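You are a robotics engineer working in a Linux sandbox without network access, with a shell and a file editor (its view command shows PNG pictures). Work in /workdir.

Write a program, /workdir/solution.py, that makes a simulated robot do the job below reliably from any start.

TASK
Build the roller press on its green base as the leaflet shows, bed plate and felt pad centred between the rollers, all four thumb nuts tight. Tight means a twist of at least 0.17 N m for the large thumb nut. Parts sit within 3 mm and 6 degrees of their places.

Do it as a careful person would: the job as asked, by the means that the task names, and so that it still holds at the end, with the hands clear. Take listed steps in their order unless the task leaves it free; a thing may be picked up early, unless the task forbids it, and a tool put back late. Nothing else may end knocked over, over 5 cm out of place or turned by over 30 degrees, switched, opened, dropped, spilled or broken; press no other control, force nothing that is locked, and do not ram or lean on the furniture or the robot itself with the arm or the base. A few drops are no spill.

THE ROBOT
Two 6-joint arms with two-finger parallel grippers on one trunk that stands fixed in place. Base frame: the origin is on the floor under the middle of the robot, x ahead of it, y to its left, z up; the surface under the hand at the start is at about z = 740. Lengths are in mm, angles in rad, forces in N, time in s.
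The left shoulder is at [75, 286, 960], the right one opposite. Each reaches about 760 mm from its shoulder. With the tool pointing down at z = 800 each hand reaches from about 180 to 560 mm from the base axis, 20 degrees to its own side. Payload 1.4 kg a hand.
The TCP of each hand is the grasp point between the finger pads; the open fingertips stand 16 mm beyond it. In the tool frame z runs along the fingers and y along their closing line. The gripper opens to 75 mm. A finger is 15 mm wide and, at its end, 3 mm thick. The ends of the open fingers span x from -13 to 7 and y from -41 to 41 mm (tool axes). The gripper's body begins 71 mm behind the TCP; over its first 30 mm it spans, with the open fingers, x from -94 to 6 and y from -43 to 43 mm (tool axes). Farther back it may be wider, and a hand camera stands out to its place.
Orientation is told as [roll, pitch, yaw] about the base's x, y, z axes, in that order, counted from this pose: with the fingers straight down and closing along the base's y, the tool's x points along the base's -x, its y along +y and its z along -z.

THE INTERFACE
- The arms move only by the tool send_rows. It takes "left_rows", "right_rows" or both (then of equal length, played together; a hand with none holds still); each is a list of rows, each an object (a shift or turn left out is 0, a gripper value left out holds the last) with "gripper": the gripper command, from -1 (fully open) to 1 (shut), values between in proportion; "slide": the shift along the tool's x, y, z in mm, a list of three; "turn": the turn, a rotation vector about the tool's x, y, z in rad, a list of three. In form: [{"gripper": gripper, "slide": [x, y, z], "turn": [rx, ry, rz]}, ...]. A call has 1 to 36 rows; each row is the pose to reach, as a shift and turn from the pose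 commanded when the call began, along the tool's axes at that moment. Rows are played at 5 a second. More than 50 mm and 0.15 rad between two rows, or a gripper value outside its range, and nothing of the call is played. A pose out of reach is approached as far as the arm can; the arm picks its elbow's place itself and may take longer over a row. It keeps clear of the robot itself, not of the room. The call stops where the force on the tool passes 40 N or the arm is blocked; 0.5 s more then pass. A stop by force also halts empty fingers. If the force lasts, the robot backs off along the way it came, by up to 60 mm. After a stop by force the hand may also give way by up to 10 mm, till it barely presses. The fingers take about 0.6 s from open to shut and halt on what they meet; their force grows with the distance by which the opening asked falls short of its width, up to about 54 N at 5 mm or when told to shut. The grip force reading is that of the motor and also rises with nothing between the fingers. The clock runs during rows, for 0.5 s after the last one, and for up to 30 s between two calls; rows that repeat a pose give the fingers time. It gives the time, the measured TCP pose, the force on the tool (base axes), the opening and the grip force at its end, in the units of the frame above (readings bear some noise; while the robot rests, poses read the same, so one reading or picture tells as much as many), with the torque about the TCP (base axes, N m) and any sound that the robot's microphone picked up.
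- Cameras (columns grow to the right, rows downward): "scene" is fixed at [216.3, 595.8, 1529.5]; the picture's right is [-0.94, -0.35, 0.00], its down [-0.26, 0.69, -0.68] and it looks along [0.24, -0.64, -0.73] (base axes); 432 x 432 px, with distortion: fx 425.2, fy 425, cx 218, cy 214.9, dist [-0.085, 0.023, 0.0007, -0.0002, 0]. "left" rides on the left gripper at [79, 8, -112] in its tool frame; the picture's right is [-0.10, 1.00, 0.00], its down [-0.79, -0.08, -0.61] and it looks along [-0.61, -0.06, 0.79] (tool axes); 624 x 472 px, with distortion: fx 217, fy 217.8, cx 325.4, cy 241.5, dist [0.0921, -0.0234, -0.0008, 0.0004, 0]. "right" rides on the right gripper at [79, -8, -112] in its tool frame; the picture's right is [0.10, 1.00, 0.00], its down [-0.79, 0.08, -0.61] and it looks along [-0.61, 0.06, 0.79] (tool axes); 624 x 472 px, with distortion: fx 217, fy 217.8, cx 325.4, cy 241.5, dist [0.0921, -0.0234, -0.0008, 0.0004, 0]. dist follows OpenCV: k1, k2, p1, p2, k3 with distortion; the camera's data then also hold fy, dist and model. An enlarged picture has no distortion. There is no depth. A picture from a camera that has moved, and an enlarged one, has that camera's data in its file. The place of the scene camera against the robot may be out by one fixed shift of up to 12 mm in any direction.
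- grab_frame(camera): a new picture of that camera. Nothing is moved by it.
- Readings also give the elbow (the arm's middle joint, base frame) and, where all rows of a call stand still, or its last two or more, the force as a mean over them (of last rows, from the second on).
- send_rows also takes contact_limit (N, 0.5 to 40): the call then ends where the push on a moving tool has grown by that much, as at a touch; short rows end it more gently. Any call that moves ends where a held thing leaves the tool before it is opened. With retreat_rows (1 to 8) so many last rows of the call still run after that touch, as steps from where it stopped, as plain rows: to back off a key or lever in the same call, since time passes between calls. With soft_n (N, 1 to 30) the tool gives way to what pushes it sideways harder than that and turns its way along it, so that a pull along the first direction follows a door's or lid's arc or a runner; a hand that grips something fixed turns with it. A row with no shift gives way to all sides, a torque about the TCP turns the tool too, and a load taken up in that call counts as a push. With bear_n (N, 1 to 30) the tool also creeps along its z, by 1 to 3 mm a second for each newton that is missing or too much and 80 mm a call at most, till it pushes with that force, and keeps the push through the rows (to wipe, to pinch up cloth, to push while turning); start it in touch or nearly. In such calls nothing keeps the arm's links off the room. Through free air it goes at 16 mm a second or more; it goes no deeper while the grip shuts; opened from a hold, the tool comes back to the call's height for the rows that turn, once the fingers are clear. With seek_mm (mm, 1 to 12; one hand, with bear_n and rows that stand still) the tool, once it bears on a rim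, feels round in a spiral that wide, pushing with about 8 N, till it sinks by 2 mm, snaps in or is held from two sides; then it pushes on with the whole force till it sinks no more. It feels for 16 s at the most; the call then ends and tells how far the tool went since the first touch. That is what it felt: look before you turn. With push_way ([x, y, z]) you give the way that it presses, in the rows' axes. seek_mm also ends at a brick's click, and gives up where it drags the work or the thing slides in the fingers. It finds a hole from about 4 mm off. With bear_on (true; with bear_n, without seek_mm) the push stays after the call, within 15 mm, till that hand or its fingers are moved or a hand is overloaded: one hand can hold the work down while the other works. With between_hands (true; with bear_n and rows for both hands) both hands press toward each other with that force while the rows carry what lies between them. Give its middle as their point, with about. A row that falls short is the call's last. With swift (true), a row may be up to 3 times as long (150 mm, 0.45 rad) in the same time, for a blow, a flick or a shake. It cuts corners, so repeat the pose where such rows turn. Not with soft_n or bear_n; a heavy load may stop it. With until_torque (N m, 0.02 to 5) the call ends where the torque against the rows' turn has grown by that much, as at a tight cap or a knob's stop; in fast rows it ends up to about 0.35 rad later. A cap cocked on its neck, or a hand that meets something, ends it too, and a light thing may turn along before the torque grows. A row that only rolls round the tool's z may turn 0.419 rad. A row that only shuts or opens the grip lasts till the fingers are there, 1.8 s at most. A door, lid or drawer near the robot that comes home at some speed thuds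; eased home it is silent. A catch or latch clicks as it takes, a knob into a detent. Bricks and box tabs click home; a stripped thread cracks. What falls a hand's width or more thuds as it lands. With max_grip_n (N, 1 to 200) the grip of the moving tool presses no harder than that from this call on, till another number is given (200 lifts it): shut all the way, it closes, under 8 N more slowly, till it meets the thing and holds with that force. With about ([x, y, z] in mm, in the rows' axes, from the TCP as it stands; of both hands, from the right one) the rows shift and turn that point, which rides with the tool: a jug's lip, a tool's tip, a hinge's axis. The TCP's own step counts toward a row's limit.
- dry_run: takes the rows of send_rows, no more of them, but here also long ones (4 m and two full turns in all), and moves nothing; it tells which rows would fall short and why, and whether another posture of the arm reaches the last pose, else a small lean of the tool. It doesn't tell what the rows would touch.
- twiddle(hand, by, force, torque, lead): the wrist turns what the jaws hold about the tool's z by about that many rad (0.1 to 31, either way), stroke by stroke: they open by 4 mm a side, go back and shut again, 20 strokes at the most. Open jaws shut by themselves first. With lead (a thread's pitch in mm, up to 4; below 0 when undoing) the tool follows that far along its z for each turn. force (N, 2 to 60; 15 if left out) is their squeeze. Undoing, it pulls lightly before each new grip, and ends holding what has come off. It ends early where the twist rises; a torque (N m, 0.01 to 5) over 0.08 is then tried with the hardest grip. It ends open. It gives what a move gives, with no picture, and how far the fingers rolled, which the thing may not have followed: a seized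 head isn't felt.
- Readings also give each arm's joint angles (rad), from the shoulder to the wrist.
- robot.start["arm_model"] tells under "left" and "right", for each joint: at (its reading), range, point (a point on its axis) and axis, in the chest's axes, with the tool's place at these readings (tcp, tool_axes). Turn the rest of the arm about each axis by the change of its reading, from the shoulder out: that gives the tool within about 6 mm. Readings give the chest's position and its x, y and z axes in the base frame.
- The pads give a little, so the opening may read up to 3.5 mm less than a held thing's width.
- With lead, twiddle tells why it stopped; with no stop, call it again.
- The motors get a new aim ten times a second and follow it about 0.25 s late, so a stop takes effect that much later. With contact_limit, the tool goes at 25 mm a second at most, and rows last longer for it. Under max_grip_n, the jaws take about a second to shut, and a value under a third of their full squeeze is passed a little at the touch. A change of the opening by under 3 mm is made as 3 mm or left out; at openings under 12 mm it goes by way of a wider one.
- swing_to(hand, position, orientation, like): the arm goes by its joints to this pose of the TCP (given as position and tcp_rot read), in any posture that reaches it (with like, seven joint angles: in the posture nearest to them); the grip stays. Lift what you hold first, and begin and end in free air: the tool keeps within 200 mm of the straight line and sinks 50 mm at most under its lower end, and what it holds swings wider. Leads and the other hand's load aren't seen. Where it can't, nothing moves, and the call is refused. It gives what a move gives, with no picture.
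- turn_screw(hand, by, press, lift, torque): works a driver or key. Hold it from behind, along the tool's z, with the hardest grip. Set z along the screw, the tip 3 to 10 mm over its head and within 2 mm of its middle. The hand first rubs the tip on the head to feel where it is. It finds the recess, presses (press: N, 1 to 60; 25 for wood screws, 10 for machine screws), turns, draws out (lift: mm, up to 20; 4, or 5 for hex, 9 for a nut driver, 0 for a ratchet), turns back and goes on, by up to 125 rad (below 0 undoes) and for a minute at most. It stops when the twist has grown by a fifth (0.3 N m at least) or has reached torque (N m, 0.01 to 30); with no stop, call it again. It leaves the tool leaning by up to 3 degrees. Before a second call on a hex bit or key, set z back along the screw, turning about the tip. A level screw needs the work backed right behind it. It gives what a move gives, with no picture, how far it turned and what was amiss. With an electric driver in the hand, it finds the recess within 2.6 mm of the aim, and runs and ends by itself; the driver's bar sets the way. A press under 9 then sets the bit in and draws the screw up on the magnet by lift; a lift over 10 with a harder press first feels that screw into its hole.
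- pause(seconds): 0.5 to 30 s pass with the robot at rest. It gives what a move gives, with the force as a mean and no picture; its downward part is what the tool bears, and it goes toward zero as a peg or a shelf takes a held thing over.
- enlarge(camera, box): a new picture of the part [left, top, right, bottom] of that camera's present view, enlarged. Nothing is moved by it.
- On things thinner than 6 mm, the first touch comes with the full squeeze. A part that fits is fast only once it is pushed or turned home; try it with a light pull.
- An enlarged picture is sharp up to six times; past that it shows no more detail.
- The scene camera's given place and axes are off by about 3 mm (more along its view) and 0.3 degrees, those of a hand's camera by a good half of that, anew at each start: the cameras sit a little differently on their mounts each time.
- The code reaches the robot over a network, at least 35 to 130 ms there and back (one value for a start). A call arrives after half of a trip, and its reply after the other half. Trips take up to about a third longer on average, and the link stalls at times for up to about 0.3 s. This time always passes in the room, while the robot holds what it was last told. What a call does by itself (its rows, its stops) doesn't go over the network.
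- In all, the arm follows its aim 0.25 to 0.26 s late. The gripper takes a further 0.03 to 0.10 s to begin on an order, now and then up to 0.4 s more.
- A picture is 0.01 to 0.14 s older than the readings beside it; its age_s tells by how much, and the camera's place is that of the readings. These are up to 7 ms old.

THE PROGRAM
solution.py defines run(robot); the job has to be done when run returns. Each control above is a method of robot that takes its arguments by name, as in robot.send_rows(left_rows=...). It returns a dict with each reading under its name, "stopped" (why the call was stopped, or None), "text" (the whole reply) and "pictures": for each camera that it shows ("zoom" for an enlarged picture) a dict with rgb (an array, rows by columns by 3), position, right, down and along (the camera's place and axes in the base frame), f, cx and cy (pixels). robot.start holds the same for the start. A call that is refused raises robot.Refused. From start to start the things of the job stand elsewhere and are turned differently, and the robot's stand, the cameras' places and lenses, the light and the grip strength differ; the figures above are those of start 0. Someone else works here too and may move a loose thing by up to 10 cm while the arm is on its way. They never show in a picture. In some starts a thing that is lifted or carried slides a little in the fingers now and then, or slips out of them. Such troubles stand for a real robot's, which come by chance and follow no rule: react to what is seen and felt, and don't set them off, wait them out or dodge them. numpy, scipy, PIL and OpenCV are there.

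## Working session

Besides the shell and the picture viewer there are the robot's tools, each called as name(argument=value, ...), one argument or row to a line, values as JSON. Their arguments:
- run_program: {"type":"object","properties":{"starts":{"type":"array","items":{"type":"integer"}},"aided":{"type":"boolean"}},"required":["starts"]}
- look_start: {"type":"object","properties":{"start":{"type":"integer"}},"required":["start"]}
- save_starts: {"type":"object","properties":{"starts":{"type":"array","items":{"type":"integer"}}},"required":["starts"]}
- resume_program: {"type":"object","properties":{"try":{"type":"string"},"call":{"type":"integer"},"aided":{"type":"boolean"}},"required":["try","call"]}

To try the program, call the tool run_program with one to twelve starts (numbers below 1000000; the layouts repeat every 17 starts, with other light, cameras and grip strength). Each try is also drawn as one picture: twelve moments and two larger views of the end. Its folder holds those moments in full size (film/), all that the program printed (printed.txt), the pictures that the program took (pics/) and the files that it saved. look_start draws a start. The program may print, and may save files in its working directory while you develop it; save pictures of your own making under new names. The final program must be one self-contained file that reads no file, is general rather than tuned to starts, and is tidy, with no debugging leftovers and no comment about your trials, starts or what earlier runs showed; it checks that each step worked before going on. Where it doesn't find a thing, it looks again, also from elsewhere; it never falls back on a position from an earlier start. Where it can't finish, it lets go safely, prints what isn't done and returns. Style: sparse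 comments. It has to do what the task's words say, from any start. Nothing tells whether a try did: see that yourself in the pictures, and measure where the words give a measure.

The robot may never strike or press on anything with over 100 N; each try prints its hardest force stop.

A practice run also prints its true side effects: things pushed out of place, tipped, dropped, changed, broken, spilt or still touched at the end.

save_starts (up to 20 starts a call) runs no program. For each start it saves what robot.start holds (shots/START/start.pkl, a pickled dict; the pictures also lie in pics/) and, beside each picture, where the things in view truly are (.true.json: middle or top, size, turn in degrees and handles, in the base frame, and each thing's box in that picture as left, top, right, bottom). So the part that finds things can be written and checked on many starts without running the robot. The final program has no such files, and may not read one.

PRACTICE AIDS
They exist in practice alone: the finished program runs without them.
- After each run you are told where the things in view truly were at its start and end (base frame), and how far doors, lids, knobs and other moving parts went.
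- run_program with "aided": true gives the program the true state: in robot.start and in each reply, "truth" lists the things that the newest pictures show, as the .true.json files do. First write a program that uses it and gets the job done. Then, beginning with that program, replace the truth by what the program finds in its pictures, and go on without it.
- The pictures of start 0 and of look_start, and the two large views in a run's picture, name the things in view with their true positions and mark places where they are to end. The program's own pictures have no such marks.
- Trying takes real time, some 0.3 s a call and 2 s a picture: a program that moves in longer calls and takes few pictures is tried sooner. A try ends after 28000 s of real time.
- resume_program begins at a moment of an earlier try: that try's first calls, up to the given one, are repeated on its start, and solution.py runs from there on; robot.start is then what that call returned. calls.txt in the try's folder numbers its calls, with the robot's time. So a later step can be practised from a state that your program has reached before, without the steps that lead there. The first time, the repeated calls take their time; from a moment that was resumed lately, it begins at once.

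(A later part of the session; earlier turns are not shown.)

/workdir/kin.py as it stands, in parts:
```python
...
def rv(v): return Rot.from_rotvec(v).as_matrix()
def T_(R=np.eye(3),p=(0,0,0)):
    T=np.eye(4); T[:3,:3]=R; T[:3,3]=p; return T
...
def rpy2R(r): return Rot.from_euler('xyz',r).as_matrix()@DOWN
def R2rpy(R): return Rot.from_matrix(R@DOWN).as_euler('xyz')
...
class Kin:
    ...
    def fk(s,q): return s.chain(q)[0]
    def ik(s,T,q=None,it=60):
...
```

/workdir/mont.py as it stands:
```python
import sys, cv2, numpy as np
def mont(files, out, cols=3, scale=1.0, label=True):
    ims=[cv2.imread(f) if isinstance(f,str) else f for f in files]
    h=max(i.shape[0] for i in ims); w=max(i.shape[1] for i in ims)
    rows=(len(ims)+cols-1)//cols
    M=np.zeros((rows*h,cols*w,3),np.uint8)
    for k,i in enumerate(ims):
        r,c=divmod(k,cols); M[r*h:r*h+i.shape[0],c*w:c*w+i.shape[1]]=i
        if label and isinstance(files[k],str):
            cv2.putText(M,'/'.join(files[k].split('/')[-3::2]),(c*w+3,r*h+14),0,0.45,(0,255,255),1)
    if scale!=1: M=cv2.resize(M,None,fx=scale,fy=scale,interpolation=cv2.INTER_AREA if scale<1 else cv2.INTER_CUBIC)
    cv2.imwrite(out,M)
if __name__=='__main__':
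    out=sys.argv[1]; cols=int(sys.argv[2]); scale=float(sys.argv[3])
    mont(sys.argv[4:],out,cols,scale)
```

```bash
cd /workdir; d=$(ls -d runs/* | tail -1); cat $d/printed.txt; cat $d/calls.txt; ls $d $d/pics
```

```text
/workdir/runs/003_start0
0.623786449432373 dict_keys(['stopped', 'text', 'clock', 'left_position', 'left_tcp_rot', 'left_wrist_force', 'left_torque', 'left_gripper_width', 'left_gripper_force', 'left_joint angles', 'left_elbow', 'right_position', 'right_tcp_rot', 'right_wrist_force', 'right_torque', 'right_gripper_width', 'right_gripper_force', 'right_joint angles', 'right_elbow', "left joints allow a turn about the tool's z of", 'chest position', 'chest axes', 'pictures']) dict_keys([])
clock: 1.2
left_position: [261.4, 72.7, 989.8]
left_tcp_rot: [0.018, 0.012, -0.014]
left_wrist_force: [3.2, -2.7, 2.2]
left_torque: [0.02, 0.03, -0.01]
left_gripper_width: 74.9
left_gripper_force: 0.0
left_joint angles: [0.75, 0.262, 0.0, 1.492, 1.408, 1.576, 0.738]
left_elbow: [125.1, 240.1, 1215.0]
right_position: [320.4, -230.0, 1020.5]
right_tcp_rot: [0.009, 0.003, 0.007]
right_wrist_force: [0.2, 0.6, 0.7]
right_torque: [-0.02, 0.01, 0.01]
right_gripper_width: 74.9
right_gripper_force: 0.0
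right_joint angles: [0.222, 0.168, 0.0, 1.482, 1.494, 1.56, 0.216]
right_elbow: [122.4, -286.1, 1220.1]
left joints allow a turn about the tool's z of: [2.967, -1.222]
chest position: [0.1, 0.0, 960.0]
chest axes: [[1.0, 0.0, 0.0], [0.0, 1.0, 0.0], [0.0, 0.0, 1.0]]
2.7486283779144287
clock: 7.6
left_position: [263.4, 70.9, 989.1]
left_tcp_rot: [0.012, 0.005, -0.014]
left_wrist_force: [3.3, -3.2, 1.0]
left_mean force: [3.11, -3.21, 1.81]
left_torque: [0.02, 0.02, 0.0]
left_gripper_width: 74.9
left_gripper_force: 0.0
left_joint angles: [0.75, 0.262, 0.0, 1.492, 1.4, 1.576, 0.738]
left_elbow: [125.1, 240.1, 1215.0]
right_position: [320.4, -230.0, 1020.5]
right_tcp_rot: [0.009, 0.003, 0.007]
right_wrist_force: [-0.6, -0.1, 0.8]
right_mean force: [0.15, -0.06, 0.08]
right_torque: [0.02, -0.03, -0.01]
right_gripper_width: 74.9
right_gripper_force: 0.0
right_joint angles: [0.222, 0.168, 0.0, 1.482, 1.494, 1.56, 0.216]
right_elbow: [122.4, -286.1, 1220.1]
left joints allow a turn about the tool's z of: [2.967, -1.222]
chest position: [0.1, 0.0, 960.0]
chest axes: [[1.0, 0.0, 0.0], [0.0, 1.0, 0.0], [0.0, 0.0, 1.0]]
0.7774364948272705 dict_keys(['stopped', 'text', 'taken', 'pictures']) dict_keys(['left'])
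taken
0.42106175422668457 dict_keys(['stopped', 'text', '3.19 times; it has an f, cx and cy of its own', 'pictures']) dict_keys(['zoom']) (471, 624, 3)
3.19 times; it has an f, cx and cy of its own
0.4575178623199463 dict_keys(['stopped', 'text', '3.19 times; it has an f, cx and cy of its own', 'pictures']) dict_keys(['zoom']) (471, 624, 3)
3.19 times; it has an f, cx and cy of its own
0.4164590835571289 dict_keys(['stopped', 'text', '1.06 times; it has an f, cx and cy of its own', 'pictures']) dict_keys(['zoom']) (471, 624, 3)
1.06 times; it has an f, cx and cy of its own
0.7601244449615479 dict_keys(['stopped', 'text', 'clock', 'left_position', 'left_tcp_rot', 'left_wrist_force', 'left_mean force', 'left_torque', 'left_gripper_width', 'left_gripper_force', 'left_joint angles', 'left_elbow', 'right_position', 'right_tcp_rot', 'right_wrist_force', 'right_mean force', 'right_torque', 'right_gripper_width', 'right_gripper_force', 'right_joint angles', 'right_elbow', 'chest position', 'chest axes', 'pictures'])
clock: 9.7
left_position: [263.4, 70.9, 989.1]
left_tcp_rot: [0.012, 0.005, -0.014]
left_wrist_force: [3.5, -3.3, 2.4]
left_mean force: [3.08, -3.2, 1.83]
left_torque: [0.05, 0.03, 0.01]
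left_gripper_width: 74.9
left_gripper_force: 0.1
left_joint angles: [0.75, 0.262, 0.0, 1.492, 1.4, 1.576, 0.738]
left_elbow: [125.1, 240.1, 1215.0]
right_position: [320.4, -230.0, 1020.5]
right_tcp_rot: [0.009, 0.003, 0.007]
right_wrist_force: [0.1, -0.8, 0.4]
right_mean force: [0.03, -0.07, -0.06]
right_torque: [-0.02, 0.02, 0.01]
right_gripper_width: 74.9
right_gripper_force: 0.1
right_joint angles: [0.222, 0.168, 0.0, 1.482, 1.494, 1.56, 0.216]
right_elbow: [122.4, -286.1, 1220.1]
chest position: [0.1, 0.0, 960.0]
chest axes: [[1.0, 0.0, 0.0], [0.0, 1.0, 0.0], [0.0, 0.0, 1.0]]
0.12646269798278809 dict_keys(['stopped', 'text', 'left hand would fall short', 'pictures'])
left hand would fall short: row 1 (row 1: joint 4 at its end (1 is at the shoulder); short by 253.0 mm and 0.0 rad; no clear posture reaches the last pose from here)
0.5433700084686279 dict_keys(['stopped', 'text', 'clock', 'left_position', 'left_tcp_rot', 'left_wrist_force', 'left_torque', 'left_gripper_width', 'left_gripper_force', 'left_joint angles', 'left_elbow', 'right_position', 'right_tcp_rot', 'right_wrist_force', 'right_torque', 'right_gripper_width', 'right_gripper_force', 'right_joint angles', 'right_elbow', 'chest position', 'chest axes', 'pictures'])
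clock: 10.7
left_position: [390.7, 103.3, 923.3]
left_tcp_rot: [-0.003, -0.256, 0.033]
left_wrist_force: [1.3, 0.7, 1.4]
left_torque: [0.0, 0.09, 0.06]
left_gripper_width: 74.9
left_gripper_force: 0.2
left_joint angles: [0.534, 0.386, 0.0, 1.573, 0.963, 1.705, 0.552]
left_elbow: [162.9, 239.0, 1205.0]
right_position: [320.4, -230.0, 1020.5]
right_tcp_rot: [0.009, 0.003, 0.007]
right_wrist_force: [0.1, 0.6, -0.3]
right_torque: [0.01, 0.01, 0.01]
right_gripper_width: 74.9
right_gripper_force: 0.2
right_joint angles: [0.222, 0.168, 0.0, 1.482, 1.494, 1.56, 0.216]
right_elbow: [122.4, -286.1, 1220.1]
chest position: [0.1, 0.0, 960.0]
chest axes: [[1.0, 0.0, 0.0], [0.0, 1.0, 0.0], [0.0, 0.0, 1.0]]
0.6317758560180664
clock: 11.9
left_position: [400.2, 100.4, 924.1]
left_tcp_rot: [-0.009, -0.299, 0.014]
left_wrist_force: [0.7, -0.1, 1.2]
left_mean force: [0.91, 0.34, 1.25]
left_torque: [0.01, 0.02, -0.03]
left_gripper_width: 0.0
left_gripper_force: 41.4
left_joint angles: [0.536, 0.386, 0.0, 1.573, 0.922, 1.717, 0.529]
left_elbow: [162.9, 239.0, 1205.0]
right_position: [320.4, -230.0, 1020.5]
right_tcp_rot: [0.009, 0.003, 0.007]
right_wrist_force: [0.2, -0.3, 1.0]
right_mean force: [-0.02, 0.08, -0.05]
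right_torque: [-0.04, -0.01, 0.0]
right_gripper_width: 74.9
right_gripper_force: 0.1
right_joint angles: [0.222, 0.168, 0.0, 1.482, 1.494, 1.56, 0.216]
right_elbow: [122.4, -286.1, 1220.1]
left joints allow a turn about the tool's z of: [2.618, -1.571]
chest position: [0.1, 0.0, 960.0]
chest axes: [[1.0, 0.0, 0.0], [0.0, 1.0, 0.0], [0.0, 0.0, 1.0]]
1 1.2 s send_rows
2 7.6 s send_rows
3 7.7 s grab_frame
4 7.8 s enlarge
5 8.0 s enlarge
6 8.1 s enlarge
7 9.7 s pause
8 9.8 s dry_run
9 10.7 s swing_to
10 11.9 s send_rows
runs/003_start0:
calls.txt
film
film.png
pics
printed.txt
solution.py

runs/003_start0/pics:
000_left.json
000_left.png
000_right.json
000_right.png
000_scene.json
000_scene.png
004_left.json
004_left.png
005_zoom.json
005_zoom.png
006_zoom.json
006_zoom.png
007_zoom.json
007_zoom.png
```

```bash
cd /workdir; cat > solution.py <<'EOF'
import sys,time; sys.path.insert(0,'/workdir')
from kin import *
import pickle,os
np.set_printoptions(precision=3,suppress=True,linewidth=200)
def proj(p,X):
    d=np.array(X)-p['position']; z=d@p['along']
    return p['cx']+p['f']*(d@p['right'])/z, p['cy']+p['f']*(d@p['down'])/z
def run(robot):
    S=robot.start['pictures']['scene']
    robot.swing_to(hand='left',position=[250,450,1000],orientation=[0,0,0])
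    robot.swing_to(hand='right',position=[250,-450,1000],orientation=[0,0,0])
    for x in (120,165,210,240):
        for y in (0,45):
            robot.enlarge(camera='scene',box=[x,y,x+68,y+68])
    for t in robot.start['truth']:
        u,v=proj(S,t['centre']); h=36 if 'base' not in t['name'] else 55
        print(t['name'])
        robot.enlarge(camera='scene',box=[max(0,u-h),max(0,v-h),min(432,u+h),min(432,v+h)])
EOF
```

```text
(no output)
```

run_program(
  starts=[1],
  aided=true,
)

```text
start 1: the program ran to its end; ended at 5 s after 26 calls; force stops 0; side effects: none; picture: runs/004_start1/film.png
truly, at the start (base frame, mm): green press base middle [505.0, 40.0, 808.0], turned -90.0 degrees; black saddle middle [272.0, 258.0, 747.0], turned -74.0 degrees; brass saddle middle [341.0, 355.0, 759.0], turned 141.0 degrees; red bar middle [363.0, -158.0, 754.0], turned 89.0 degrees; black saddle middle [397.0, 220.0, 765.0], turned -90.0 degrees; brass saddle middle [397.0, 330.0, 759.0], turned -90.0 degrees; red bar middle [556.0, -104.0, 754.0], turned 7.0 degrees; drive roller middle [520.0, 226.0, 773.0], turned -90.0 degrees; press bed plate middle [570.0, -225.0, 761.0], turned -90.0 degrees; hard felt pad middle [478.0, -200.0, 759.0], turned -90.0 degrees; plain steel roller middle [520.0, 319.0, 773.0], turned -90.0 degrees; white spacer middle [340.0, -357.0, 761.0], turned 93.0 degrees; white spacer middle [428.0, -319.0, 761.0], turned 179.0 degrees; white spacer middle [324.0, -292.0, 761.0], turned -180.0 degrees; white spacer middle [478.0, -301.0, 761.0], turned 66.0 degrees; large thumb nut middle [355.0, 127.0, 756.0], turned -90.0 degrees
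truly, at the end (base frame, mm): green press base middle [505.0, 40.0, 808.0], turned -90.0 degrees; black saddle middle [272.0, 258.0, 747.0], turned -74.0 degrees; brass saddle middle [341.0, 355.0, 759.0], turned 141.0 degrees; red bar middle [363.0, -158.0, 754.0], turned 89.0 degrees; black saddle middle [397.0, 220.0, 765.0], turned -90.0 degrees; brass saddle middle [397.0, 330.0, 759.0], turned -90.0 degrees; red bar middle [556.0, -104.0, 754.0], turned 7.0 degrees; drive roller middle [520.0, 226.0, 773.0], turned -90.0 degrees; press bed plate middle [570.0, -225.0, 761.0], turned -90.0 degrees; hard felt pad middle [478.0, -200.0, 759.0], turned -90.0 degrees; plain steel roller middle [520.0, 319.0, 773.0], turned -90.0 degrees; white spacer middle [340.0, -357.0, 761.0], turned 93.0 degrees; white spacer middle [428.0, -319.0, 761.0], turned 179.0 degrees; white spacer middle [324.0, -292.0, 761.0], turned -180.0 degrees; white spacer middle [478.0, -301.0, 761.0], turned 66.0 degrees; large thumb nut middle [355.0, 127.0, 756.0], turned -90.0 degrees
green press base
black saddle
brass saddle
red bar
black saddle
brass saddle
red bar
drive roller
press bed plate
hard felt pad
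plain steel roller
white spacer
white spacer
white spacer
white spacer
large thumb nut
```

```bash
cd /workdir; d=$(ls -d runs/* | tail -1); ls $d/pics/*.png | wc -l;  python3 mont.py tmp/m.png 4 1 $(ls $d/pics/*zoom.png | head -8 | awk 'NR%2==1') $(ls $d/pics/*zoom.png | head -8 | awk 'NR%2==0'); python3 mont.py tmp/m2.png 4 1 $(ls $d/pics/*zoom.png | tail -n +9 | head -12)
```

```text
27
```

View /workdir/tmp/m.png

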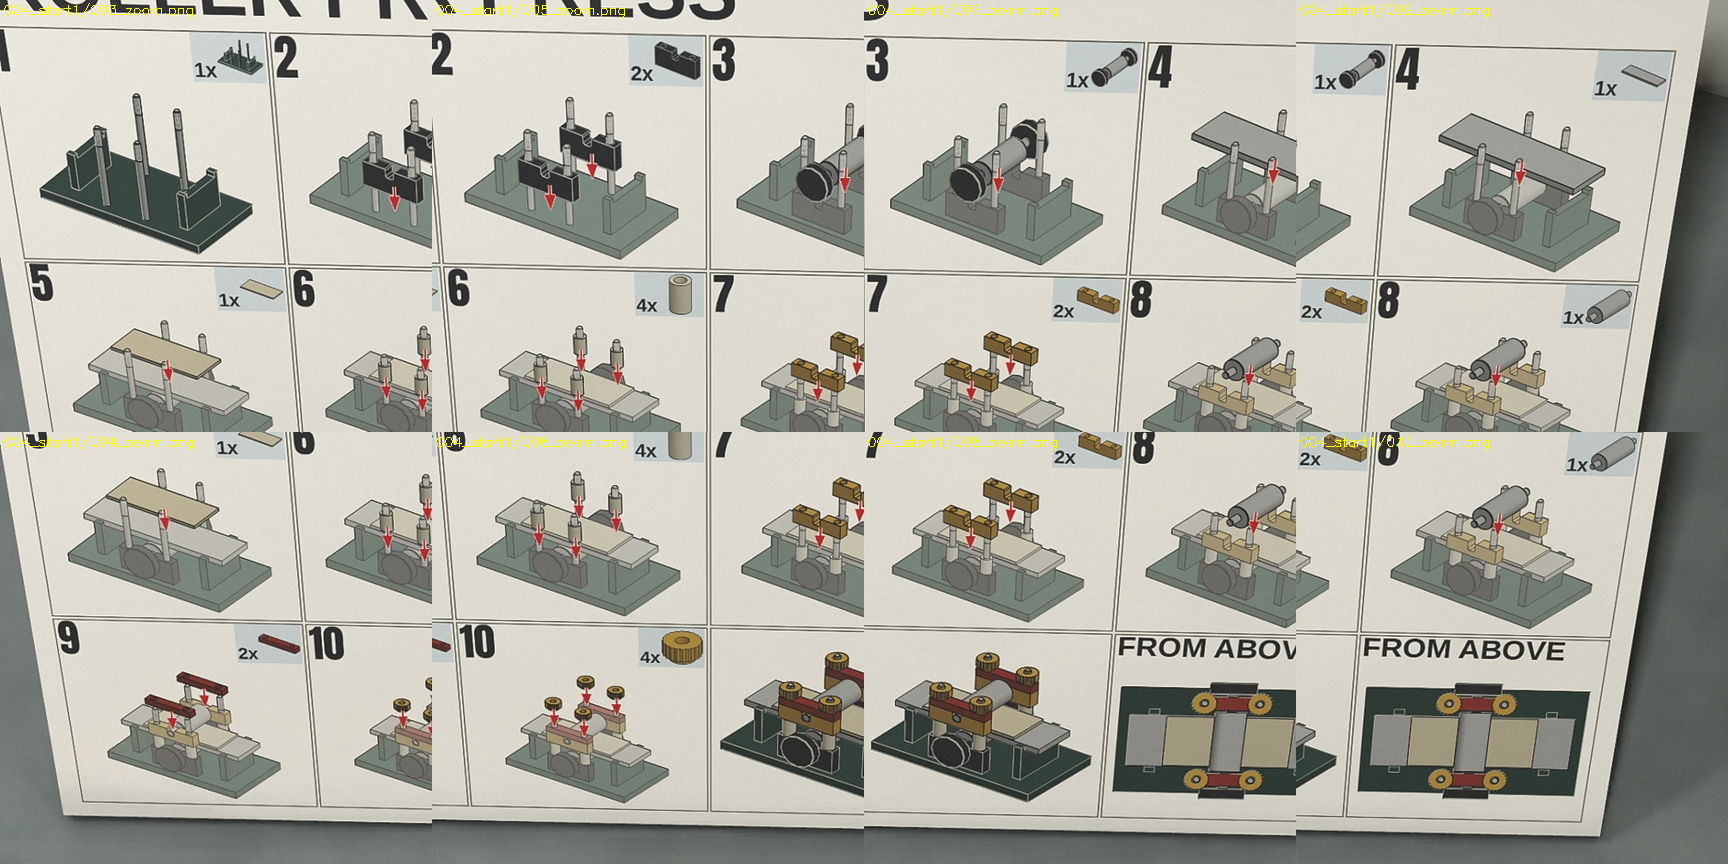

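View /workdir/tmp/m2.png

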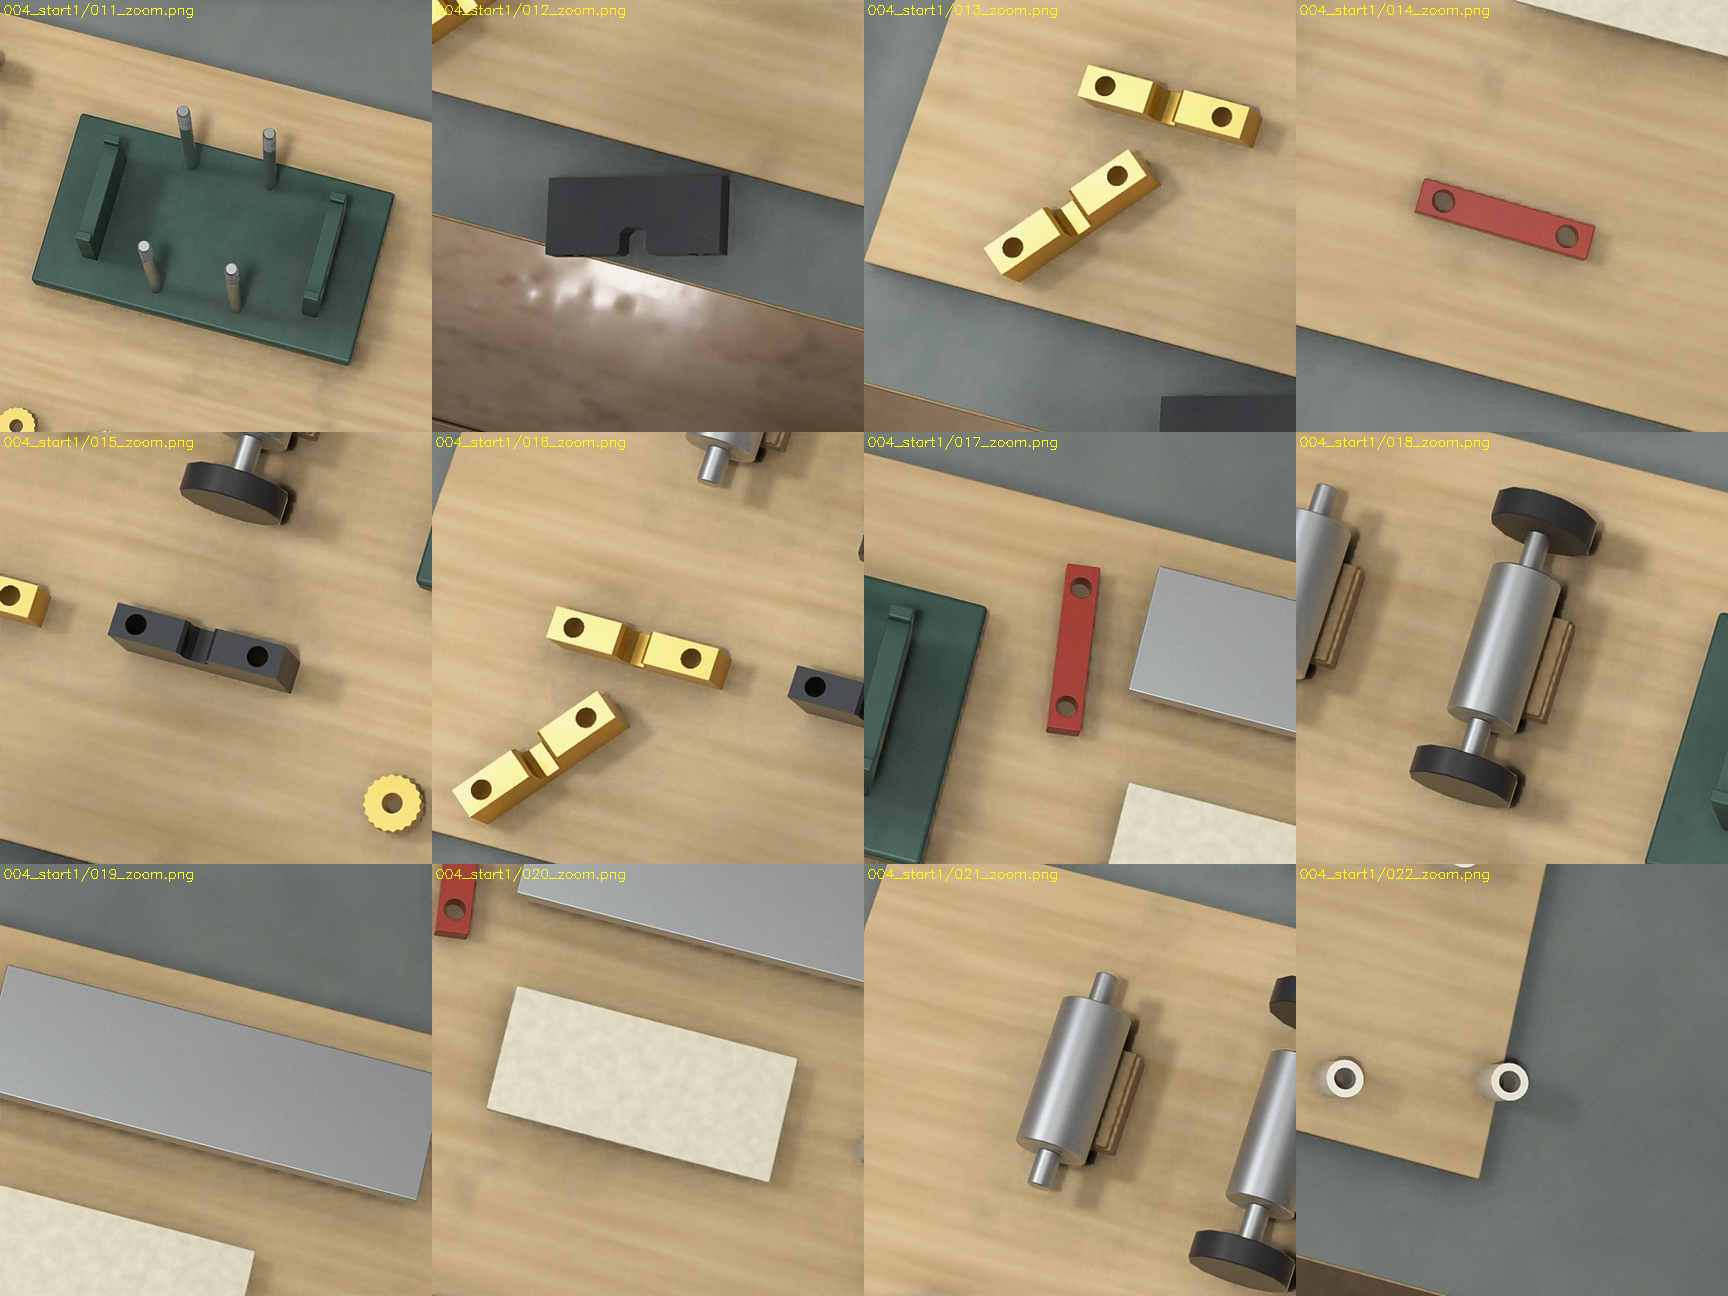

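```bash
cd /workdir; cat > dev.py <<'EOF'
from kin import *
import pickle,time
np.set_printoptions(precision=3,suppress=True,linewidth=200)
inv=np.linalg.inv
def camT(p): return T_(np.array([p['right'],p['down'],p['along']]).T,p['position'])
def pose(p,roll=0,pitch=0,yaw=0): return T_(rpy2R([roll,pitch,yaw]),p)
class A:
    def __init__(s,robot,hand):
        s.r=robot; s.h=hand; s.K=Kin(robot.start,hand); s.rd=robot.start; s.cmd=s.T(); s.qc=s.q(); s.log=[]
        s.X=inv(s.T())@camT(robot.start['pictures'][hand]) if hand in robot.start['pictures'] else None
    def T(s): return T_(rpy2R(s.rd[s.h+'_tcp_rot']),s.rd[s.h+'_position'])
    def q(s): return np.array(s.rd[s.h+'_joint angles'])[J]
    def swing(s,T,hold=4):
        s.rd=s.r.swing_to(hand=s.h,position=[float(x) for x in T[:3,3]],orientation=[float(x) for x in R2rpy(T[:3,:3])]); s.cmd=T
        s.qc=s.K.ik(T,s.q())[0]
        if hold: s.rows([T]*hold)
    def rows(s,Ts,g=None,**kw):
        rows=[]
        for T in Ts:
            D=inv(s.cmd)@T
            r={'slide':D[:3,3].tolist(),'turn':Rot.from_matrix(D[:3,:3]).as_rotvec().tolist()}
            if g is not None: r['gripper']=g
            rows.append(r)
        s.rd=s.r.send_rows(**{s.h+'_rows':rows},**kw); s.cmd=Ts[-1]; s.qc=s.K.ik(s.cmd,s.q())[0]
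        s.log.append(dict(qc=s.qc,q=s.q(),T=s.T(),cmd=s.cmd,f=s.rd[s.h+'_wrist_force']))
        if s.rd['stopped']: print('STOPPED',s.rd['stopped'])
        return s.rd
    def line(s,T,step=30,ang=0.12,hold=3,**kw):
        D=inv(s.cmd)@T; w=Rot.from_matrix(D[:3,:3]).as_rotvec()
        n=int(max(1,np.ceil(np.linalg.norm(D[:3,3])/step),np.ceil(np.linalg.norm(w)/ang)))
        Ts=[s.cmd@T_(rv(w*k/n),D[:3,3]*k/n) for k in range(1,n+1)]+[T]*hold
        for i in range(0,len(Ts),36): r=s.rows(Ts[i:i+36],**kw)
        return r
    def grip(s,w,n=3,**kw): return s.rows([s.cmd]*n,g=float(np.clip(1-2*w/75,-1,1)),**kw)
    def cam(s): return s.T()@s.X
    def zoom(s,P,rad):
        C=s.cam(); d=inv(C)@np.r_[P,1]; u,v=325.4+217*d[0]/d[2],241.5+217*d[1]/d[2]; h=217*rad/d[2]
        box=[max(0,u-h*1.32),max(0,v-h),min(624,u+h*1.32),min(472,v+h)]
        return s.r.enlarge(camera=s.h,box=[int(b) for b in box])['pictures']['zoom']
def szoom(robot,P,h=40):
    p=robot.start['pictures']['scene']; d=np.array(P)-p['position']; z=d@p['along']
    u,v=p['cx']+p['f']*(d@p['right'])/z, p['cy']+p['f']*(d@p['down'])/z
    return robot.enlarge(camera='scene',box=[int(max(0,u-h)),int(max(0,v-h)),int(min(432,u+h)),int(min(432,v+h))])['pictures']['zoom']
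EOF
cat > solution.py <<'EOF'
import sys,time; sys.path.insert(0,'/workdir')
from dev import *
def run(robot):
    B=np.array([t for t in robot.start['truth'] if 'base' in t['name']][0]['centre'])
    rng=np.random.default_rng(0)
    data=[]
    arms={h:A(robot,h) for h in ('left','right')}
    arms['left'].swing(pose([250,450,1000])); arms['right'].swing(pose([250,-450,1000]))
    for h in ('left','right'):
        a=arms[h]; sg=1 if h=='left' else -1
        a.swing(pose([380,sg*100,960],0,-0.5,0))
        n=0
        while n<22:
            yaw=-sg*rng.uniform(-0.5,1.7); pitch=-rng.uniform(0.0,0.9); roll=rng.uniform(-0.25,0.25)
            R=rpy2R([roll,pitch,yaw]); Rc=R@a.X[:3,:3]
            d=Rc@np.array([rng.uniform(-.25,.25),-rng.uniform(0.35,0.6),1]); d/=np.linalg.norm(d)
            c=B-d*rng.uniform(200,280); T=T_(R,c-R@a.X[:3,3])
            if T[2,3]<915 or c[2]<915 or T[0,3]>B[0]+60: continue
            q,e=a.K.ik(T,a.qc)
            if e>0.1 or (q-a.K.lim[:,0]).min()<0.1 or (a.K.lim[:,1]-q).min()<0.1 or q[2]<0.4: continue
            ok=True; qq=a.qc; Ts=[]
            m=int(np.abs(q-a.qc).max()/0.06)+1
            Ts=[a.K.fk(a.qc+(q-a.qc)*k/m) for k in range(1,m+1)]
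            if min(t[2,3] for t in Ts)<905 or m>30: continue
            a.rows(Ts+[Ts[-1]]*5); n+=1
            z=a.zoom(B,135)
            data.append(dict(h=h,pic=z,**a.log[-1]))
            print(h,a.qc,a.q()-a.qc,a.T()[:3,3]-a.cmd[:3,3],a.rd[h+'_wrist_force'])
        a.line(T_(a.cmd[:3,:3],a.cmd[:3,3]+[-30,0,30]))
        a.swing(pose([250,sg*450,1000]))
    data.append(dict(h='scene',pic=szoom(robot,B,55)))
    pickle.dump((robot.start,data),open('data.pkl','wb'))
EOF
```

```text
(no output)
```

run_program(
  starts=[11,5],
  aided=true,
)

```text
start 11: the program ran to its end; ended at 209 s after 103 calls; force stops 0; side effects: none; picture: runs/005_start11/film.png
truly, at the start (base frame, mm): green press base middle [455.0, 90.0, 808.0], turned -90.0 degrees; black saddle middle [237.0, 242.0, 763.0], turned -174.0 degrees; brass saddle middle [264.0, 389.0, 759.0], turned 89.0 degrees; red bar middle [303.0, -135.0, 754.0], turned 166.0 degrees; black saddle middle [218.0, 135.0, 747.0], turned -119.0 degrees; brass saddle middle [317.0, 391.0, 759.0], turned 75.0 degrees; red bar middle [411.0, -50.0, 754.0], turned -176.0 degrees; drive roller middle [470.0, 276.0, 773.0], turned -90.0 degrees; press bed plate middle [520.0, -175.0, 761.0], turned -90.0 degrees; hard felt pad middle [428.0, -150.0, 759.0], turned -90.0 degrees; plain steel roller middle [470.0, 369.0, 773.0], turned -90.0 degrees; white spacer middle [278.0, -260.0, 761.0], turned 79.0 degrees; white spacer middle [271.0, -228.0, 761.0], turned -99.0 degrees; white spacer middle [404.0, -245.0, 761.0], turned 18.0 degrees; white spacer middle [450.0, -255.0, 761.0], turned -98.0 degrees; large thumb nut middle [305.0, 177.0, 756.0], turned -90.0 degrees
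truly, at the end (base frame, mm): green press base middle [455.0, 90.0, 808.0], turned -90.0 degrees; black saddle middle [237.0, 242.0, 763.0], turned -174.0 degrees; brass saddle middle [264.0, 389.0, 759.0], turned 89.0 degrees; red bar middle [303.0, -135.0, 754.0], turned 166.0 degrees; black saddle middle [218.0, 135.0, 747.0], turned -119.0 degrees; brass saddle middle [317.0, 391.0, 759.0], turned 75.0 degrees; red bar middle [411.0, -50.0, 754.0], turned -176.0 degrees; drive roller middle [470.0, 276.0, 773.0], turned -90.0 degrees; press bed plate middle [520.0, -175.0, 761.0], turned -90.0 degrees; hard felt pad middle [428.0, -150.0, 759.0], turned -90.0 degrees; plain steel roller middle [470.0, 369.0, 773.0], turned -90.0 degrees; white spacer middle [278.0, -260.0, 761.0], turned 79.0 degrees; white spacer middle [271.0, -228.0, 761.0], turned -99.0 degrees; white spacer middle [404.0, -245.0, 761.0], turned 18.0 degrees; white spacer middle [450.0, -255.0, 761.0], turned -98.0 degrees; large thumb nut middle [305.0, 177.0, 756.0], turned -90.0 degrees
right [ 0.636  0.451  1.549  0.515  1.145 -0.577] [ 0.005 -0.023  0.025 -0.021  0.01   0.01 ] [-2.001 -0.928  3.311] [-4.1, -2.3, -1.6]
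right [0.77  0.564 1.308 0.745 1.811 0.762] [-0.007 -0.023  0.025 -0.019 -0.017 -0.01 ] [-0.36  -2.065  4.132] [-4.9, -5.0, -1.7]
right [ 0.824  0.406  1.679  0.355  1.667 -0.12 ] [-0.004  0.029 -0.017  0.024  0.012  0.01 ] [ 1.374 -3.056 -9.536] [3.8, 4.2, -0.2]
right [0.946 0.775 0.934 0.95  1.998 0.804] [-0.004 -0.023  0.019 -0.013 -0.012 -0.012] [ 0.089 -1.153  6.212] [-4.1, -7.5, -2.5]
right [ 0.656  0.418  1.682  0.353  1.208 -0.314] [ 0.005  0.027 -0.013  0.014  0.01   0.009] [-0.862  0.725 -9.743] [3.8, 4.2, 0.2]
right [0.89  0.778 0.923 0.992 1.841 0.53 ] [-0.003 -0.022  0.018 -0.009 -0.014 -0.012] [-0.654 -1.021  6.34 ] [-5.2, -5.6, -2.9]
right [0.797 0.506 1.328 0.754 1.566 0.082] [ 0.006  0.026 -0.012  0.012  0.01   0.007] [-0.729  0.683 -9.018] [4.3, 4.7, 1.5]
right [0.919 0.597 1.395 0.534 2.087 0.393] [-0.006 -0.023 -0.007  0.009 -0.019 -0.011] [ 1.03   0.27  12.436] [0.4, -0.6, 2.1]
right [ 0.618  0.699  1.05   0.97   1.314 -0.194] [ 0.003 -0.022  0.018 -0.017  0.012  0.012] [ 0.33  -0.362  5.033] [-4.6, -3.3, -2.3]
right [0.723 1.035 0.446 1.326 1.705 0.985] [-0.006 -0.031  0.03  -0.02  -0.009 -0.013] [ 1.287 -1.085  8.581] [-2.7, -1.9, -0.2]
right [0.977 0.925 0.703 1.324 2.201 1.372] [-0.001  0.024 -0.001 -0.017 -0.019 -0.012] [ -0.19    3.897 -12.355] [4.4, 6.3, 1.2]
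right [0.909 0.475 1.589 0.376 1.747 0.108] [ 0.006  0.026 -0.011  0.013  0.005  0.007] [ -1.655   0.764 -10.075] [2.9, 5.0, 0.5]
right [ 0.693  0.7    1.094  0.816  1.37  -0.037] [ 0.003 -0.028  0.032 -0.024  0.014  0.011] [-0.681 -0.696  5.332] [-6.0, -4.5, -2.3]
right [0.84  0.898 0.805 0.985 1.75  0.847] [-0.004 -0.011 -0.004  0.001 -0.008 -0.009] [ 1.462 -0.576  7.647] [-0.7, -1.5, -0.1]
right [0.847 0.417 1.719 0.287 1.915 0.337] [-0.007  0.025 -0.009  0.008 -0.016  0.007] [ 0.879 -0.873 -9.892] [3.6, 3.5, -0.9]
right [0.91  0.642 1.202 0.863 1.835 0.323] [-0.006 -0.019  0.014 -0.015  0.006  0.007] [ 2.585 -2.216  5.645] [-2.8, -5.4, -0.7]
right [ 0.485  0.609  1.355  0.675  0.927 -0.804] [ 0.002  0.032 -0.018  0.016  0.014  0.008] [  0.027  -1.043 -11.468] [5.7, 2.3, 0.3]
right [ 0.565  0.506  1.484  0.621  0.978 -0.744] [-0.003  0.025 -0.014  0.016 -0.009 -0.008] [-0.081 -0.075 -7.325] [4.6, 2.9, 0.3]
right [ 0.652  0.315  1.776  0.334  1.296 -0.261] [-0.008  0.022 -0.013  0.01  -0.013 -0.011] [ 1.68  -1.179 -6.487] [3.2, 2.1, 0.2]

start 5: the program ran to its end; ended at 216 s after 103 calls; force stops 0; side effects: none; picture: runs/005_start5/film.png
truly, at the start (base frame, mm): green press base middle [455.0, 90.0, 808.0], turned -90.0 degrees; black saddle middle [267.0, 169.0, 765.0], turned -98.0 degrees; brass saddle middle [245.0, 371.0, 758.0], turned 170.0 degrees; red bar middle [282.0, -145.0, 754.0], turned -19.0 degrees; black saddle middle [305.0, 268.0, 765.0], turned 168.0 degrees; brass saddle middle [347.0, 380.0, 759.0], turned -90.0 degrees; red bar middle [348.0, -25.0, 754.0], turned 106.0 degrees; drive roller middle [470.0, 276.0, 773.0], turned -90.0 degrees; press bed plate middle [520.0, -175.0, 761.0], turned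 -90.0 degrees; hard felt pad middle [428.0, -150.0, 759.0], turned -90.0 degrees; plain steel roller middle [470.0, 369.0, 773.0], turned -90.0 degrees; white spacer middle [335.0, -265.0, 761.0], turned -77.0 degrees; white spacer middle [404.0, -328.0, 747.0], turned -180.0 degrees; white spacer middle [586.0, -202.0, 752.0], turned -167.0 degrees; white spacer middle [281.0, -183.0, 761.0], turned -89.0 degrees; large thumb nut middle [305.0, 177.0, 756.0], turned -90.0 degrees
truly, at the end (base frame, mm): green press base middle [455.0, 90.0, 808.0], turned -90.0 degrees; black saddle middle [267.0, 169.0, 765.0], turned -98.0 degrees; brass saddle middle [245.0, 371.0, 758.0], turned 170.0 degrees; red bar middle [282.0, -145.0, 754.0], turned -19.0 degrees; black saddle middle [305.0, 268.0, 765.0], turned 168.0 degrees; brass saddle middle [347.0, 380.0, 759.0], turned -90.0 degrees; red bar middle [348.0, -25.0, 754.0], turned 106.0 degrees; drive roller middle [470.0, 276.0, 773.0], turned -90.0 degrees; press bed plate middle [520.0, -175.0, 761.0], turned -90.0 degrees; hard felt pad middle [428.0, -150.0, 759.0], turned -90.0 degrees; plain steel roller middle [470.0, 369.0, 773.0], turned -90.0 degrees; white spacer middle [335.0, -265.0, 761.0], turned -77.0 degrees; white spacer middle [404.0, -328.0, 747.0], turned -180.0 degrees; white spacer middle [586.0, -202.0, 752.0], turned -167.0 degrees; white spacer middle [281.0, -183.0, 761.0], turned -89.0 degrees; large thumb nut middle [305.0, 177.0, 756.0], turned -90.0 degrees
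[ 0.777  0.516  1.48   0.6    1.354 -0.256] [-0.009  0.036 -0.026  0.023  0.011 -0.009] [  4.848  -4.157 -10.136] [5.4, 3.5, 0.1]
right [ 0.934  0.272  2.007 -0.027  1.805  0.354] [-0.007  0.019 -0.003  0.008 -0.018 -0.01 ] [ 0.111 -1.748 -9.145] [3.0, 4.0, 0.1]
right [ 0.639  0.45   1.55   0.514  1.147 -0.575] [ 0.007 -0.026  0.031 -0.027  0.015  0.011] [-2.116 -0.356  3.226] [-4.8, -3.7, -1.5]
right [0.77  0.569 1.301 0.749 1.811 0.762] [-0.007 -0.021  0.017 -0.014 -0.012 -0.01 ] [ 0.527 -2.039  5.258] [-4.0, -5.8, -2.6]
right [ 0.826  0.408  1.676  0.356  1.669 -0.118] [-0.007  0.03  -0.016  0.019  0.013  0.008] [ 3.447 -4.262 -9.836] [4.6, 4.6, 0.1]
right [0.946 0.782 0.923 0.955 1.997 0.804] [-0.005 -0.025  0.016 -0.013 -0.014 -0.01 ] [-0.108 -0.527  7.56 ] [-3.5, -5.8, -1.1]
right [ 0.658  0.419  1.681  0.353  1.21  -0.312] [ 0.007  0.03  -0.016  0.015  0.013  0.007] [ -0.907   0.69  -10.916] [4.6, 4.8, 0.2]
right [0.891 0.785 0.912 0.996 1.841 0.531] [-0.004 -0.024  0.017 -0.012 -0.015 -0.011] [-0.269 -0.643  6.672] [-5.0, -6.8, -2.9]
right [0.799 0.509 1.323 0.756 1.567 0.084] [ 0.011  0.023 -0.011  0.01   0.016  0.01 ] [-2.639  2.318 -8.573] [3.9, 5.1, 0.2]
right [0.92  0.6   1.389 0.537 2.088 0.394] [-0.007 -0.024 -0.008  0.013 -0.018 -0.01 ] [ 1.264 -0.505 13.406] [0.3, -1.2, 3.1]
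right [ 0.62   0.7    1.047  0.971  1.315 -0.192] [ 0.008 -0.021  0.016 -0.013  0.015  0.007] [-1.25   1.3    5.058] [-7.0, -3.2, -2.4]
right [0.723 1.054 0.409 1.344 1.705 0.984] [-0.007 -0.019  0.003 -0.005 -0.014 -0.007] [ 1.859 -0.782  9.217] [-4.6, -5.0, -1.6]
right [0.976 0.932 0.689 1.33  2.201 1.371] [-0.006  0.023  0.004 -0.002 -0.019 -0.011] [ -0.97   -0.99  -13.404] [3.7, 7.8, 2.0]
right [0.91  0.478 1.584 0.378 1.748 0.109] [ 0.008  0.03  -0.018  0.02   0.013  0.006] [ -1.952   0.799 -10.282] [3.3, 6.0, 0.0]
right [ 0.695  0.703  1.09   0.818  1.371 -0.036] [ 0.005 -0.028  0.025 -0.017  0.011  0.006] [-1.449  0.08   6.631] [-6.4, -4.9, -2.1]
right [0.84  0.906 0.791 0.991 1.75  0.847] [-0.007 -0.019  0.012 -0.012 -0.012 -0.007] [ 2.719 -1.156  7.747] [-5.7, -7.1, -1.7]
right [0.848 0.42  1.714 0.29  1.916 0.338] [-0.008  0.025 -0.011  0.015 -0.015  0.009] [  0.113  -1.78  -10.158] [4.8, 4.1, -0.2]
right [0.911 0.647 1.194 0.866 1.835 0.324] [-0.005 -0.024  0.019 -0.013  0.013  0.008] [ 2.542 -3.542  6.201] [-4.5, -6.9, -2.3]
right [ 0.486  0.607  1.358  0.673  0.928 -0.802] [ 0.006  0.02  -0.009  0.009  0.02   0.01 ] [-0.953 -0.666 -9.096] [5.0, 2.4, -0.4]
```

```bash
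cd /workdir; ls -la --time-style=full-iso runs/*start11 runs/*start5 | head -40; d=$(ls -d runs/*start11 | tail -1); cat $d/printed.txt; python3 mont.py tmp/m.png 3 0.8 $(ls $d/pics/*zoom.png | awk 'NR%5==1')
```

```text
runs/005_start11:
total 41804
drwxr-xr-x 4 agent agent     4096 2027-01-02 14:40:33.968941052 +0000 .
drwxr-xr-x 7 agent agent     4096 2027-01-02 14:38:18.540935340 +0000 ..
-rw-r--r-- 1 agent agent     2008 1970-01-01 00:00:00.000000000 +0000 calls.txt
-rw-r--r-- 1 agent agent 41729661 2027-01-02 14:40:27.532940781 +0000 data.pkl
drwxr-xr-x 2 agent agent     4096 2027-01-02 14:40:33.956941052 +0000 film
-rw-r--r-- 1 agent agent  1041353 1970-01-01 00:00:00.000000000 +0000 film.png
drwxr-xr-x 2 agent agent     4096 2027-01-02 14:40:27.500367255 +0000 pics
-rw-r--r-- 1 agent agent     5800 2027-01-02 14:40:24.732940663 +0000 printed.txt
-rw-r--r-- 1 agent agent     1648 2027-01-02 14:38:18.547844211 +0000 solution.py

runs/005_start5:
total 41824
drwxr-xr-x 4 agent agent     4096 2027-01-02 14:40:33.104941016 +0000 .
drwxr-xr-x 7 agent agent     4096 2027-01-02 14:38:18.540935340 +0000 ..
-rw-r--r-- 1 agent agent     2008 1970-01-01 00:00:00.000000000 +0000 calls.txt
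-rw-r--r-- 1 agent agent 41729668 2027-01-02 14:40:26.912940755 +0000 data.pkl
drwxr-xr-x 2 agent agent     4096 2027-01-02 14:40:33.068941014 +0000 film
-rw-r--r-- 1 agent agent  1064660 1970-01-01 00:00:00.000000000 +0000 film.png
drwxr-xr-x 2 agent agent     4096 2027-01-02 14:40:26.821447189 +0000 pics
-rw-r--r-- 1 agent agent     5807 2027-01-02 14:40:23.952940630 +0000 printed.txt
-rw-r--r-- 1 agent agent     1648 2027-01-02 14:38:18.419028989 +0000 solution.py
left [0.261 0.382 1.578 0.781 1.374 0.097] [ 0.003 -0.021  0.022  0.004  0.007  0.011] [-6.609  1.745  0.831] [-5.4, 0.8, -0.6]
left [ 0.776  0.395  1.595  0.788  1.792 -0.075] [-0.003 -0.018 -0.008  0.008 -0.012  0.007] [ 0.528 -1.764  8.411] [0.1, -0.3, 1.5]
left [ 0.417  0.617  1.246  1.089  1.224 -0.597] [ 0.005 -0.025  0.025 -0.014  0.012  0.012] [-2.125  0.028  4.21 ] [-6.0, 1.4, -1.5]
left [ 0.535  0.432  1.482  0.948  1.438 -0.262] [-0.006  0.024 -0.007  0.005 -0.007 -0.009] [ 0.991  1.491 -7.225] [5.3, -3.0, 0.6]
left [ 0.381  0.671  1.082  1.212  1.365 -0.009] [ 0.006 -0.022  0.021 -0.011  0.01  -0.008] [-1.593  0.582  3.708] [-6.7, 2.0, -2.5]
left [ 0.655 -0.175  2.359  0.212  2.027  0.504] [-0.007  0.018 -0.012  0.011 -0.013 -0.012] [ 1.139  0.696 -3.469] [3.6, -1.6, 0.6]
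left [ 0.487 -0.252  2.437  0.098  1.584  0.012] [ 0.007  0.013 -0.013  0.014  0.009  0.009] [-0.211 -1.196 -2.002] [3.1, -1.5, 1.3]
left [ 0.398  0.345  1.548  0.962  1.242 -1.115] [ 0.007 -0.017  0.018 -0.009  0.009  0.008] [-2.753 -0.254  2.118] [-5.2, 0.6, -1.9]
left [ 0.041  0.331  1.758  0.846  0.753 -1.185] [ 0.006 -0.015 -0.004 -0.001  0.017  0.01 ] [1.205 0.139 5.043] [-1.6, -1.1, 1.2]
left [ 0.316  0.568  1.241  1.121  1.098 -0.942] [-0.005 -0.023  0.023 -0.014 -0.012 -0.009] [-1.023  0.683  4.286] [-6.6, 1.4, -2.0]
left [ 0.447 -0.171  2.42   0.066  1.381  0.036] [-0.009  0.016 -0.011  0.014 -0.011 -0.012] [ 1.21   1.229 -2.611] [3.7, -0.2, 0.9]
left [0.522 0.354 1.579 0.851 1.724 0.937] [-0.009 -0.015  0.014 -0.008 -0.01  -0.007] [-0.863  2.561  2.29 ] [-3.9, 4.4, -1.1]
left [0.673 0.754 0.97  1.343 1.813 0.022] [-0.008 -0.026  0.023 -0.011 -0.012  0.008] [-1.044  2.09   4.501] [-5.9, 5.1, -1.6]
left [ 0.485  0.159  1.861  0.541  1.649 -0.245] [ 0.007  0.024 -0.016  0.018  0.007  0.011] [-0.805 -2.005 -5.279] [4.0, -3.1, -0.3]
left [ 0.532  0.463  1.357  1.018  1.543 -0.431] [-0.008 -0.023  0.024 -0.014  0.005  0.009] [0.192 4.887 3.205] [-4.7, 3.2, -2.3]
left [0.688 0.267 1.653 0.787 1.903 0.87 ] [-0.006  0.021 -0.011  0.009 -0.008 -0.008] [ 1.223  0.983 -6.112] [5.2, -2.8, 0.8]
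left [0.873 0.268 1.884 0.549 2.355 0.855] [-0.007  0.02  -0.008  0.006 -0.015  0.005] [ 0.513  0.012 -6.88 ] [3.0, -3.2, 0.1]
left [ 0.64   0.105  1.966  0.626  1.512 -0.657] [ 0.009  0.024 -0.013 -0.008  0.015  0.016] [ 2.88  -3.98  -3.386] [2.2, -2.8, 0.0]
left [ 0.43   0.173  1.847  0.746  1.292 -0.988] [ 0.006 -0.016  0.017 -0.013  0.014  0.012] [-2.137  0.063  1.229] [-4.1, 0.3, -1.1]
left [0.494 0.165 1.808 0.632 1.413 0.054] [-0.007 -0.006  0.012  0.014 -0.01  -0.009] [-4.858  4.149 -2.561] [-2.9, 1.4, -1.2]
left [ 0.426  0.586  1.296  0.93   1.345 -0.684] [ 0.009 -0.022  0.022 -0.015  0.011  0.009] [-2.528 -1.436  4.167] [-7.4, 1.4, -2.0]
left [ 0.429  0.663  1.176  1.151  1.27  -0.604] [ 0.006 -0.024  0.02  -0.008  0.011 -0.007] [-1.768  0.591  4.62 ] [-7.3, 2.3, -1.6]
right [ 0.744  0.556  1.377  0.701  1.468 -0.43 ] [-0.004 -0.022  0.021  0.009  0.014  0.015] [-3.058 -7.646  1.8  ] [-4.2, -4.1, -0.7]
right [ 0.774  0.514  1.482  0.6    1.353 -0.258] [-0.003  0.015 -0.016  0.013  0.014 -0.006] [ 3.442 -2.329 -2.84 ] [3.0, 1.6, 1.3]
right [ 0.933  0.27   2.013 -0.03   1.804  0.353] [-0.004  0.021 -0.013  0.013 -0.008 -0.006] [ 0.894 -0.601 -7.738] [2.5, 3.5, 0.1]
right [ 0.636  0.451  1.549  0.515  1.145 -0.577] [ 0.005 -0.023  0.025 -0.021  0.01   0.01 ] [-2.001 -0.928  3.311] [-4.1, -2.3, -1.6]
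right [0.77  0.564 1.308 0.745 1.811 0.762] [-0.007 -0.023  0.025 -0.019 -0.017 -0.01 ] [-0.36  -2.065  4.132] [-4.9, -5.0, -1.7]
right [ 0.824  0.406  1.679  0.355  1.667 -0.12 ] [-0.004  0.029 -0.017  0.024  0.012  0.01 ] [ 1.374 -3.056 -9.536] [3.8, 4.2, -0.2]
right [0.946 0.775 0.934 0.95  1.998 0.804] [-0.004 -0.023  0.019 -0.013 -0.012 -0.012] [ 0.089 -1.153  6.212] [-4.1, -7.5, -2.5]
right [ 0.656  0.418  1.682  0.353  1.208 -0.314] [ 0.005  0.027 -0.013  0.014  0.01   0.009] [-0.862  0.725 -9.743] [3.8, 4.2, 0.2]
right [0.89  0.778 0.923 0.992 1.841 0.53 ] [-0.003 -0.022  0.018 -0.009 -0.014 -0.012] [-0.654 -1.021  6.34 ] [-5.2, -5.6, -2.9]
right [0.797 0.506 1.328 0.754 1.566 0.082] [ 0.006  0.026 -0.012  0.012  0.01   0.007] [-0.729  0.683 -9.018] [4.3, 4.7, 1.5]
right [0.919 0.597 1.395 0.534 2.087 0.393] [-0.006 -0.023 -0.007  0.009 -0.019 -0.011] [ 1.03   0.27  12.436] [0.4, -0.6, 2.1]
right [ 0.618  0.699  1.05   0.97   1.314 -0.194] [ 0.003 -0.022  0.018 -0.017  0.012  0.012] [ 0.33  -0.362  5.033] [-4.6, -3.3, -2.3]
right [0.723 1.035 0.446 1.326 1.705 0.985] [-0.006 -0.031  0.03  -0.02  -0.009 -0.013] [ 1.287 -1.085  8.581] [-2.7, -1.9, -0.2]
right [0.977 0.925 0.703 1.324 2.201 1.372] [-0.001  0.024 -0.001 -0.017 -0.019 -0.012] [ -0.19    3.897 -12.355] [4.4, 6.3, 1.2]
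right [0.909 0.475 1.589 0.376 1.747 0.108] [ 0.006  0.026 -0.011  0.013  0.005  0.007] [ -1.655   0.764 -10.075] [2.9, 5.0, 0.5]
right [ 0.693  0.7    1.094  0.816  1.37  -0.037] [ 0.003 -0.028  0.032 -0.024  0.014  0.011] [-0.681 -0.696  5.332] [-6.0, -4.5, -2.3]
right [0.84  0.898 0.805 0.985 1.75  0.847] [-0.004 -0.011 -0.004  0.001 -0.008 -0.009] [ 1.462 -0.576  7.647] [-0.7, -1.5, -0.1]
right [0.847 0.417 1.719 0.287 1.915 0.337] [-0.007  0.025 -0.009  0.008 -0.016  0.007] [ 0.879 -0.873 -9.892] [3.6, 3.5, -0.9]
right [0.91  0.642 1.202 0.863 1.835 0.323] [-0.006 -0.019  0.014 -0.015  0.006  0.007] [ 2.585 -2.216  5.645] [-2.8, -5.4, -0.7]
right [ 0.485  0.609  1.355  0.675  0.927 -0.804] [ 0.002  0.032 -0.018  0.016  0.014  0.008] [  0.027  -1.043 -11.468] [5.7, 2.3, 0.3]
right [ 0.565  0.506  1.484  0.621  0.978 -0.744] [-0.003  0.025 -0.014  0.016 -0.009 -0.008] [-0.081 -0.075 -7.325] [4.6, 2.9, 0.3]
right [ 0.652  0.315  1.776  0.334  1.296 -0.261] [-0.008  0.022 -0.013  0.01  -0.013 -0.011] [ 1.68  -1.179 -6.487] [3.2, 2.1, 0.2]
```

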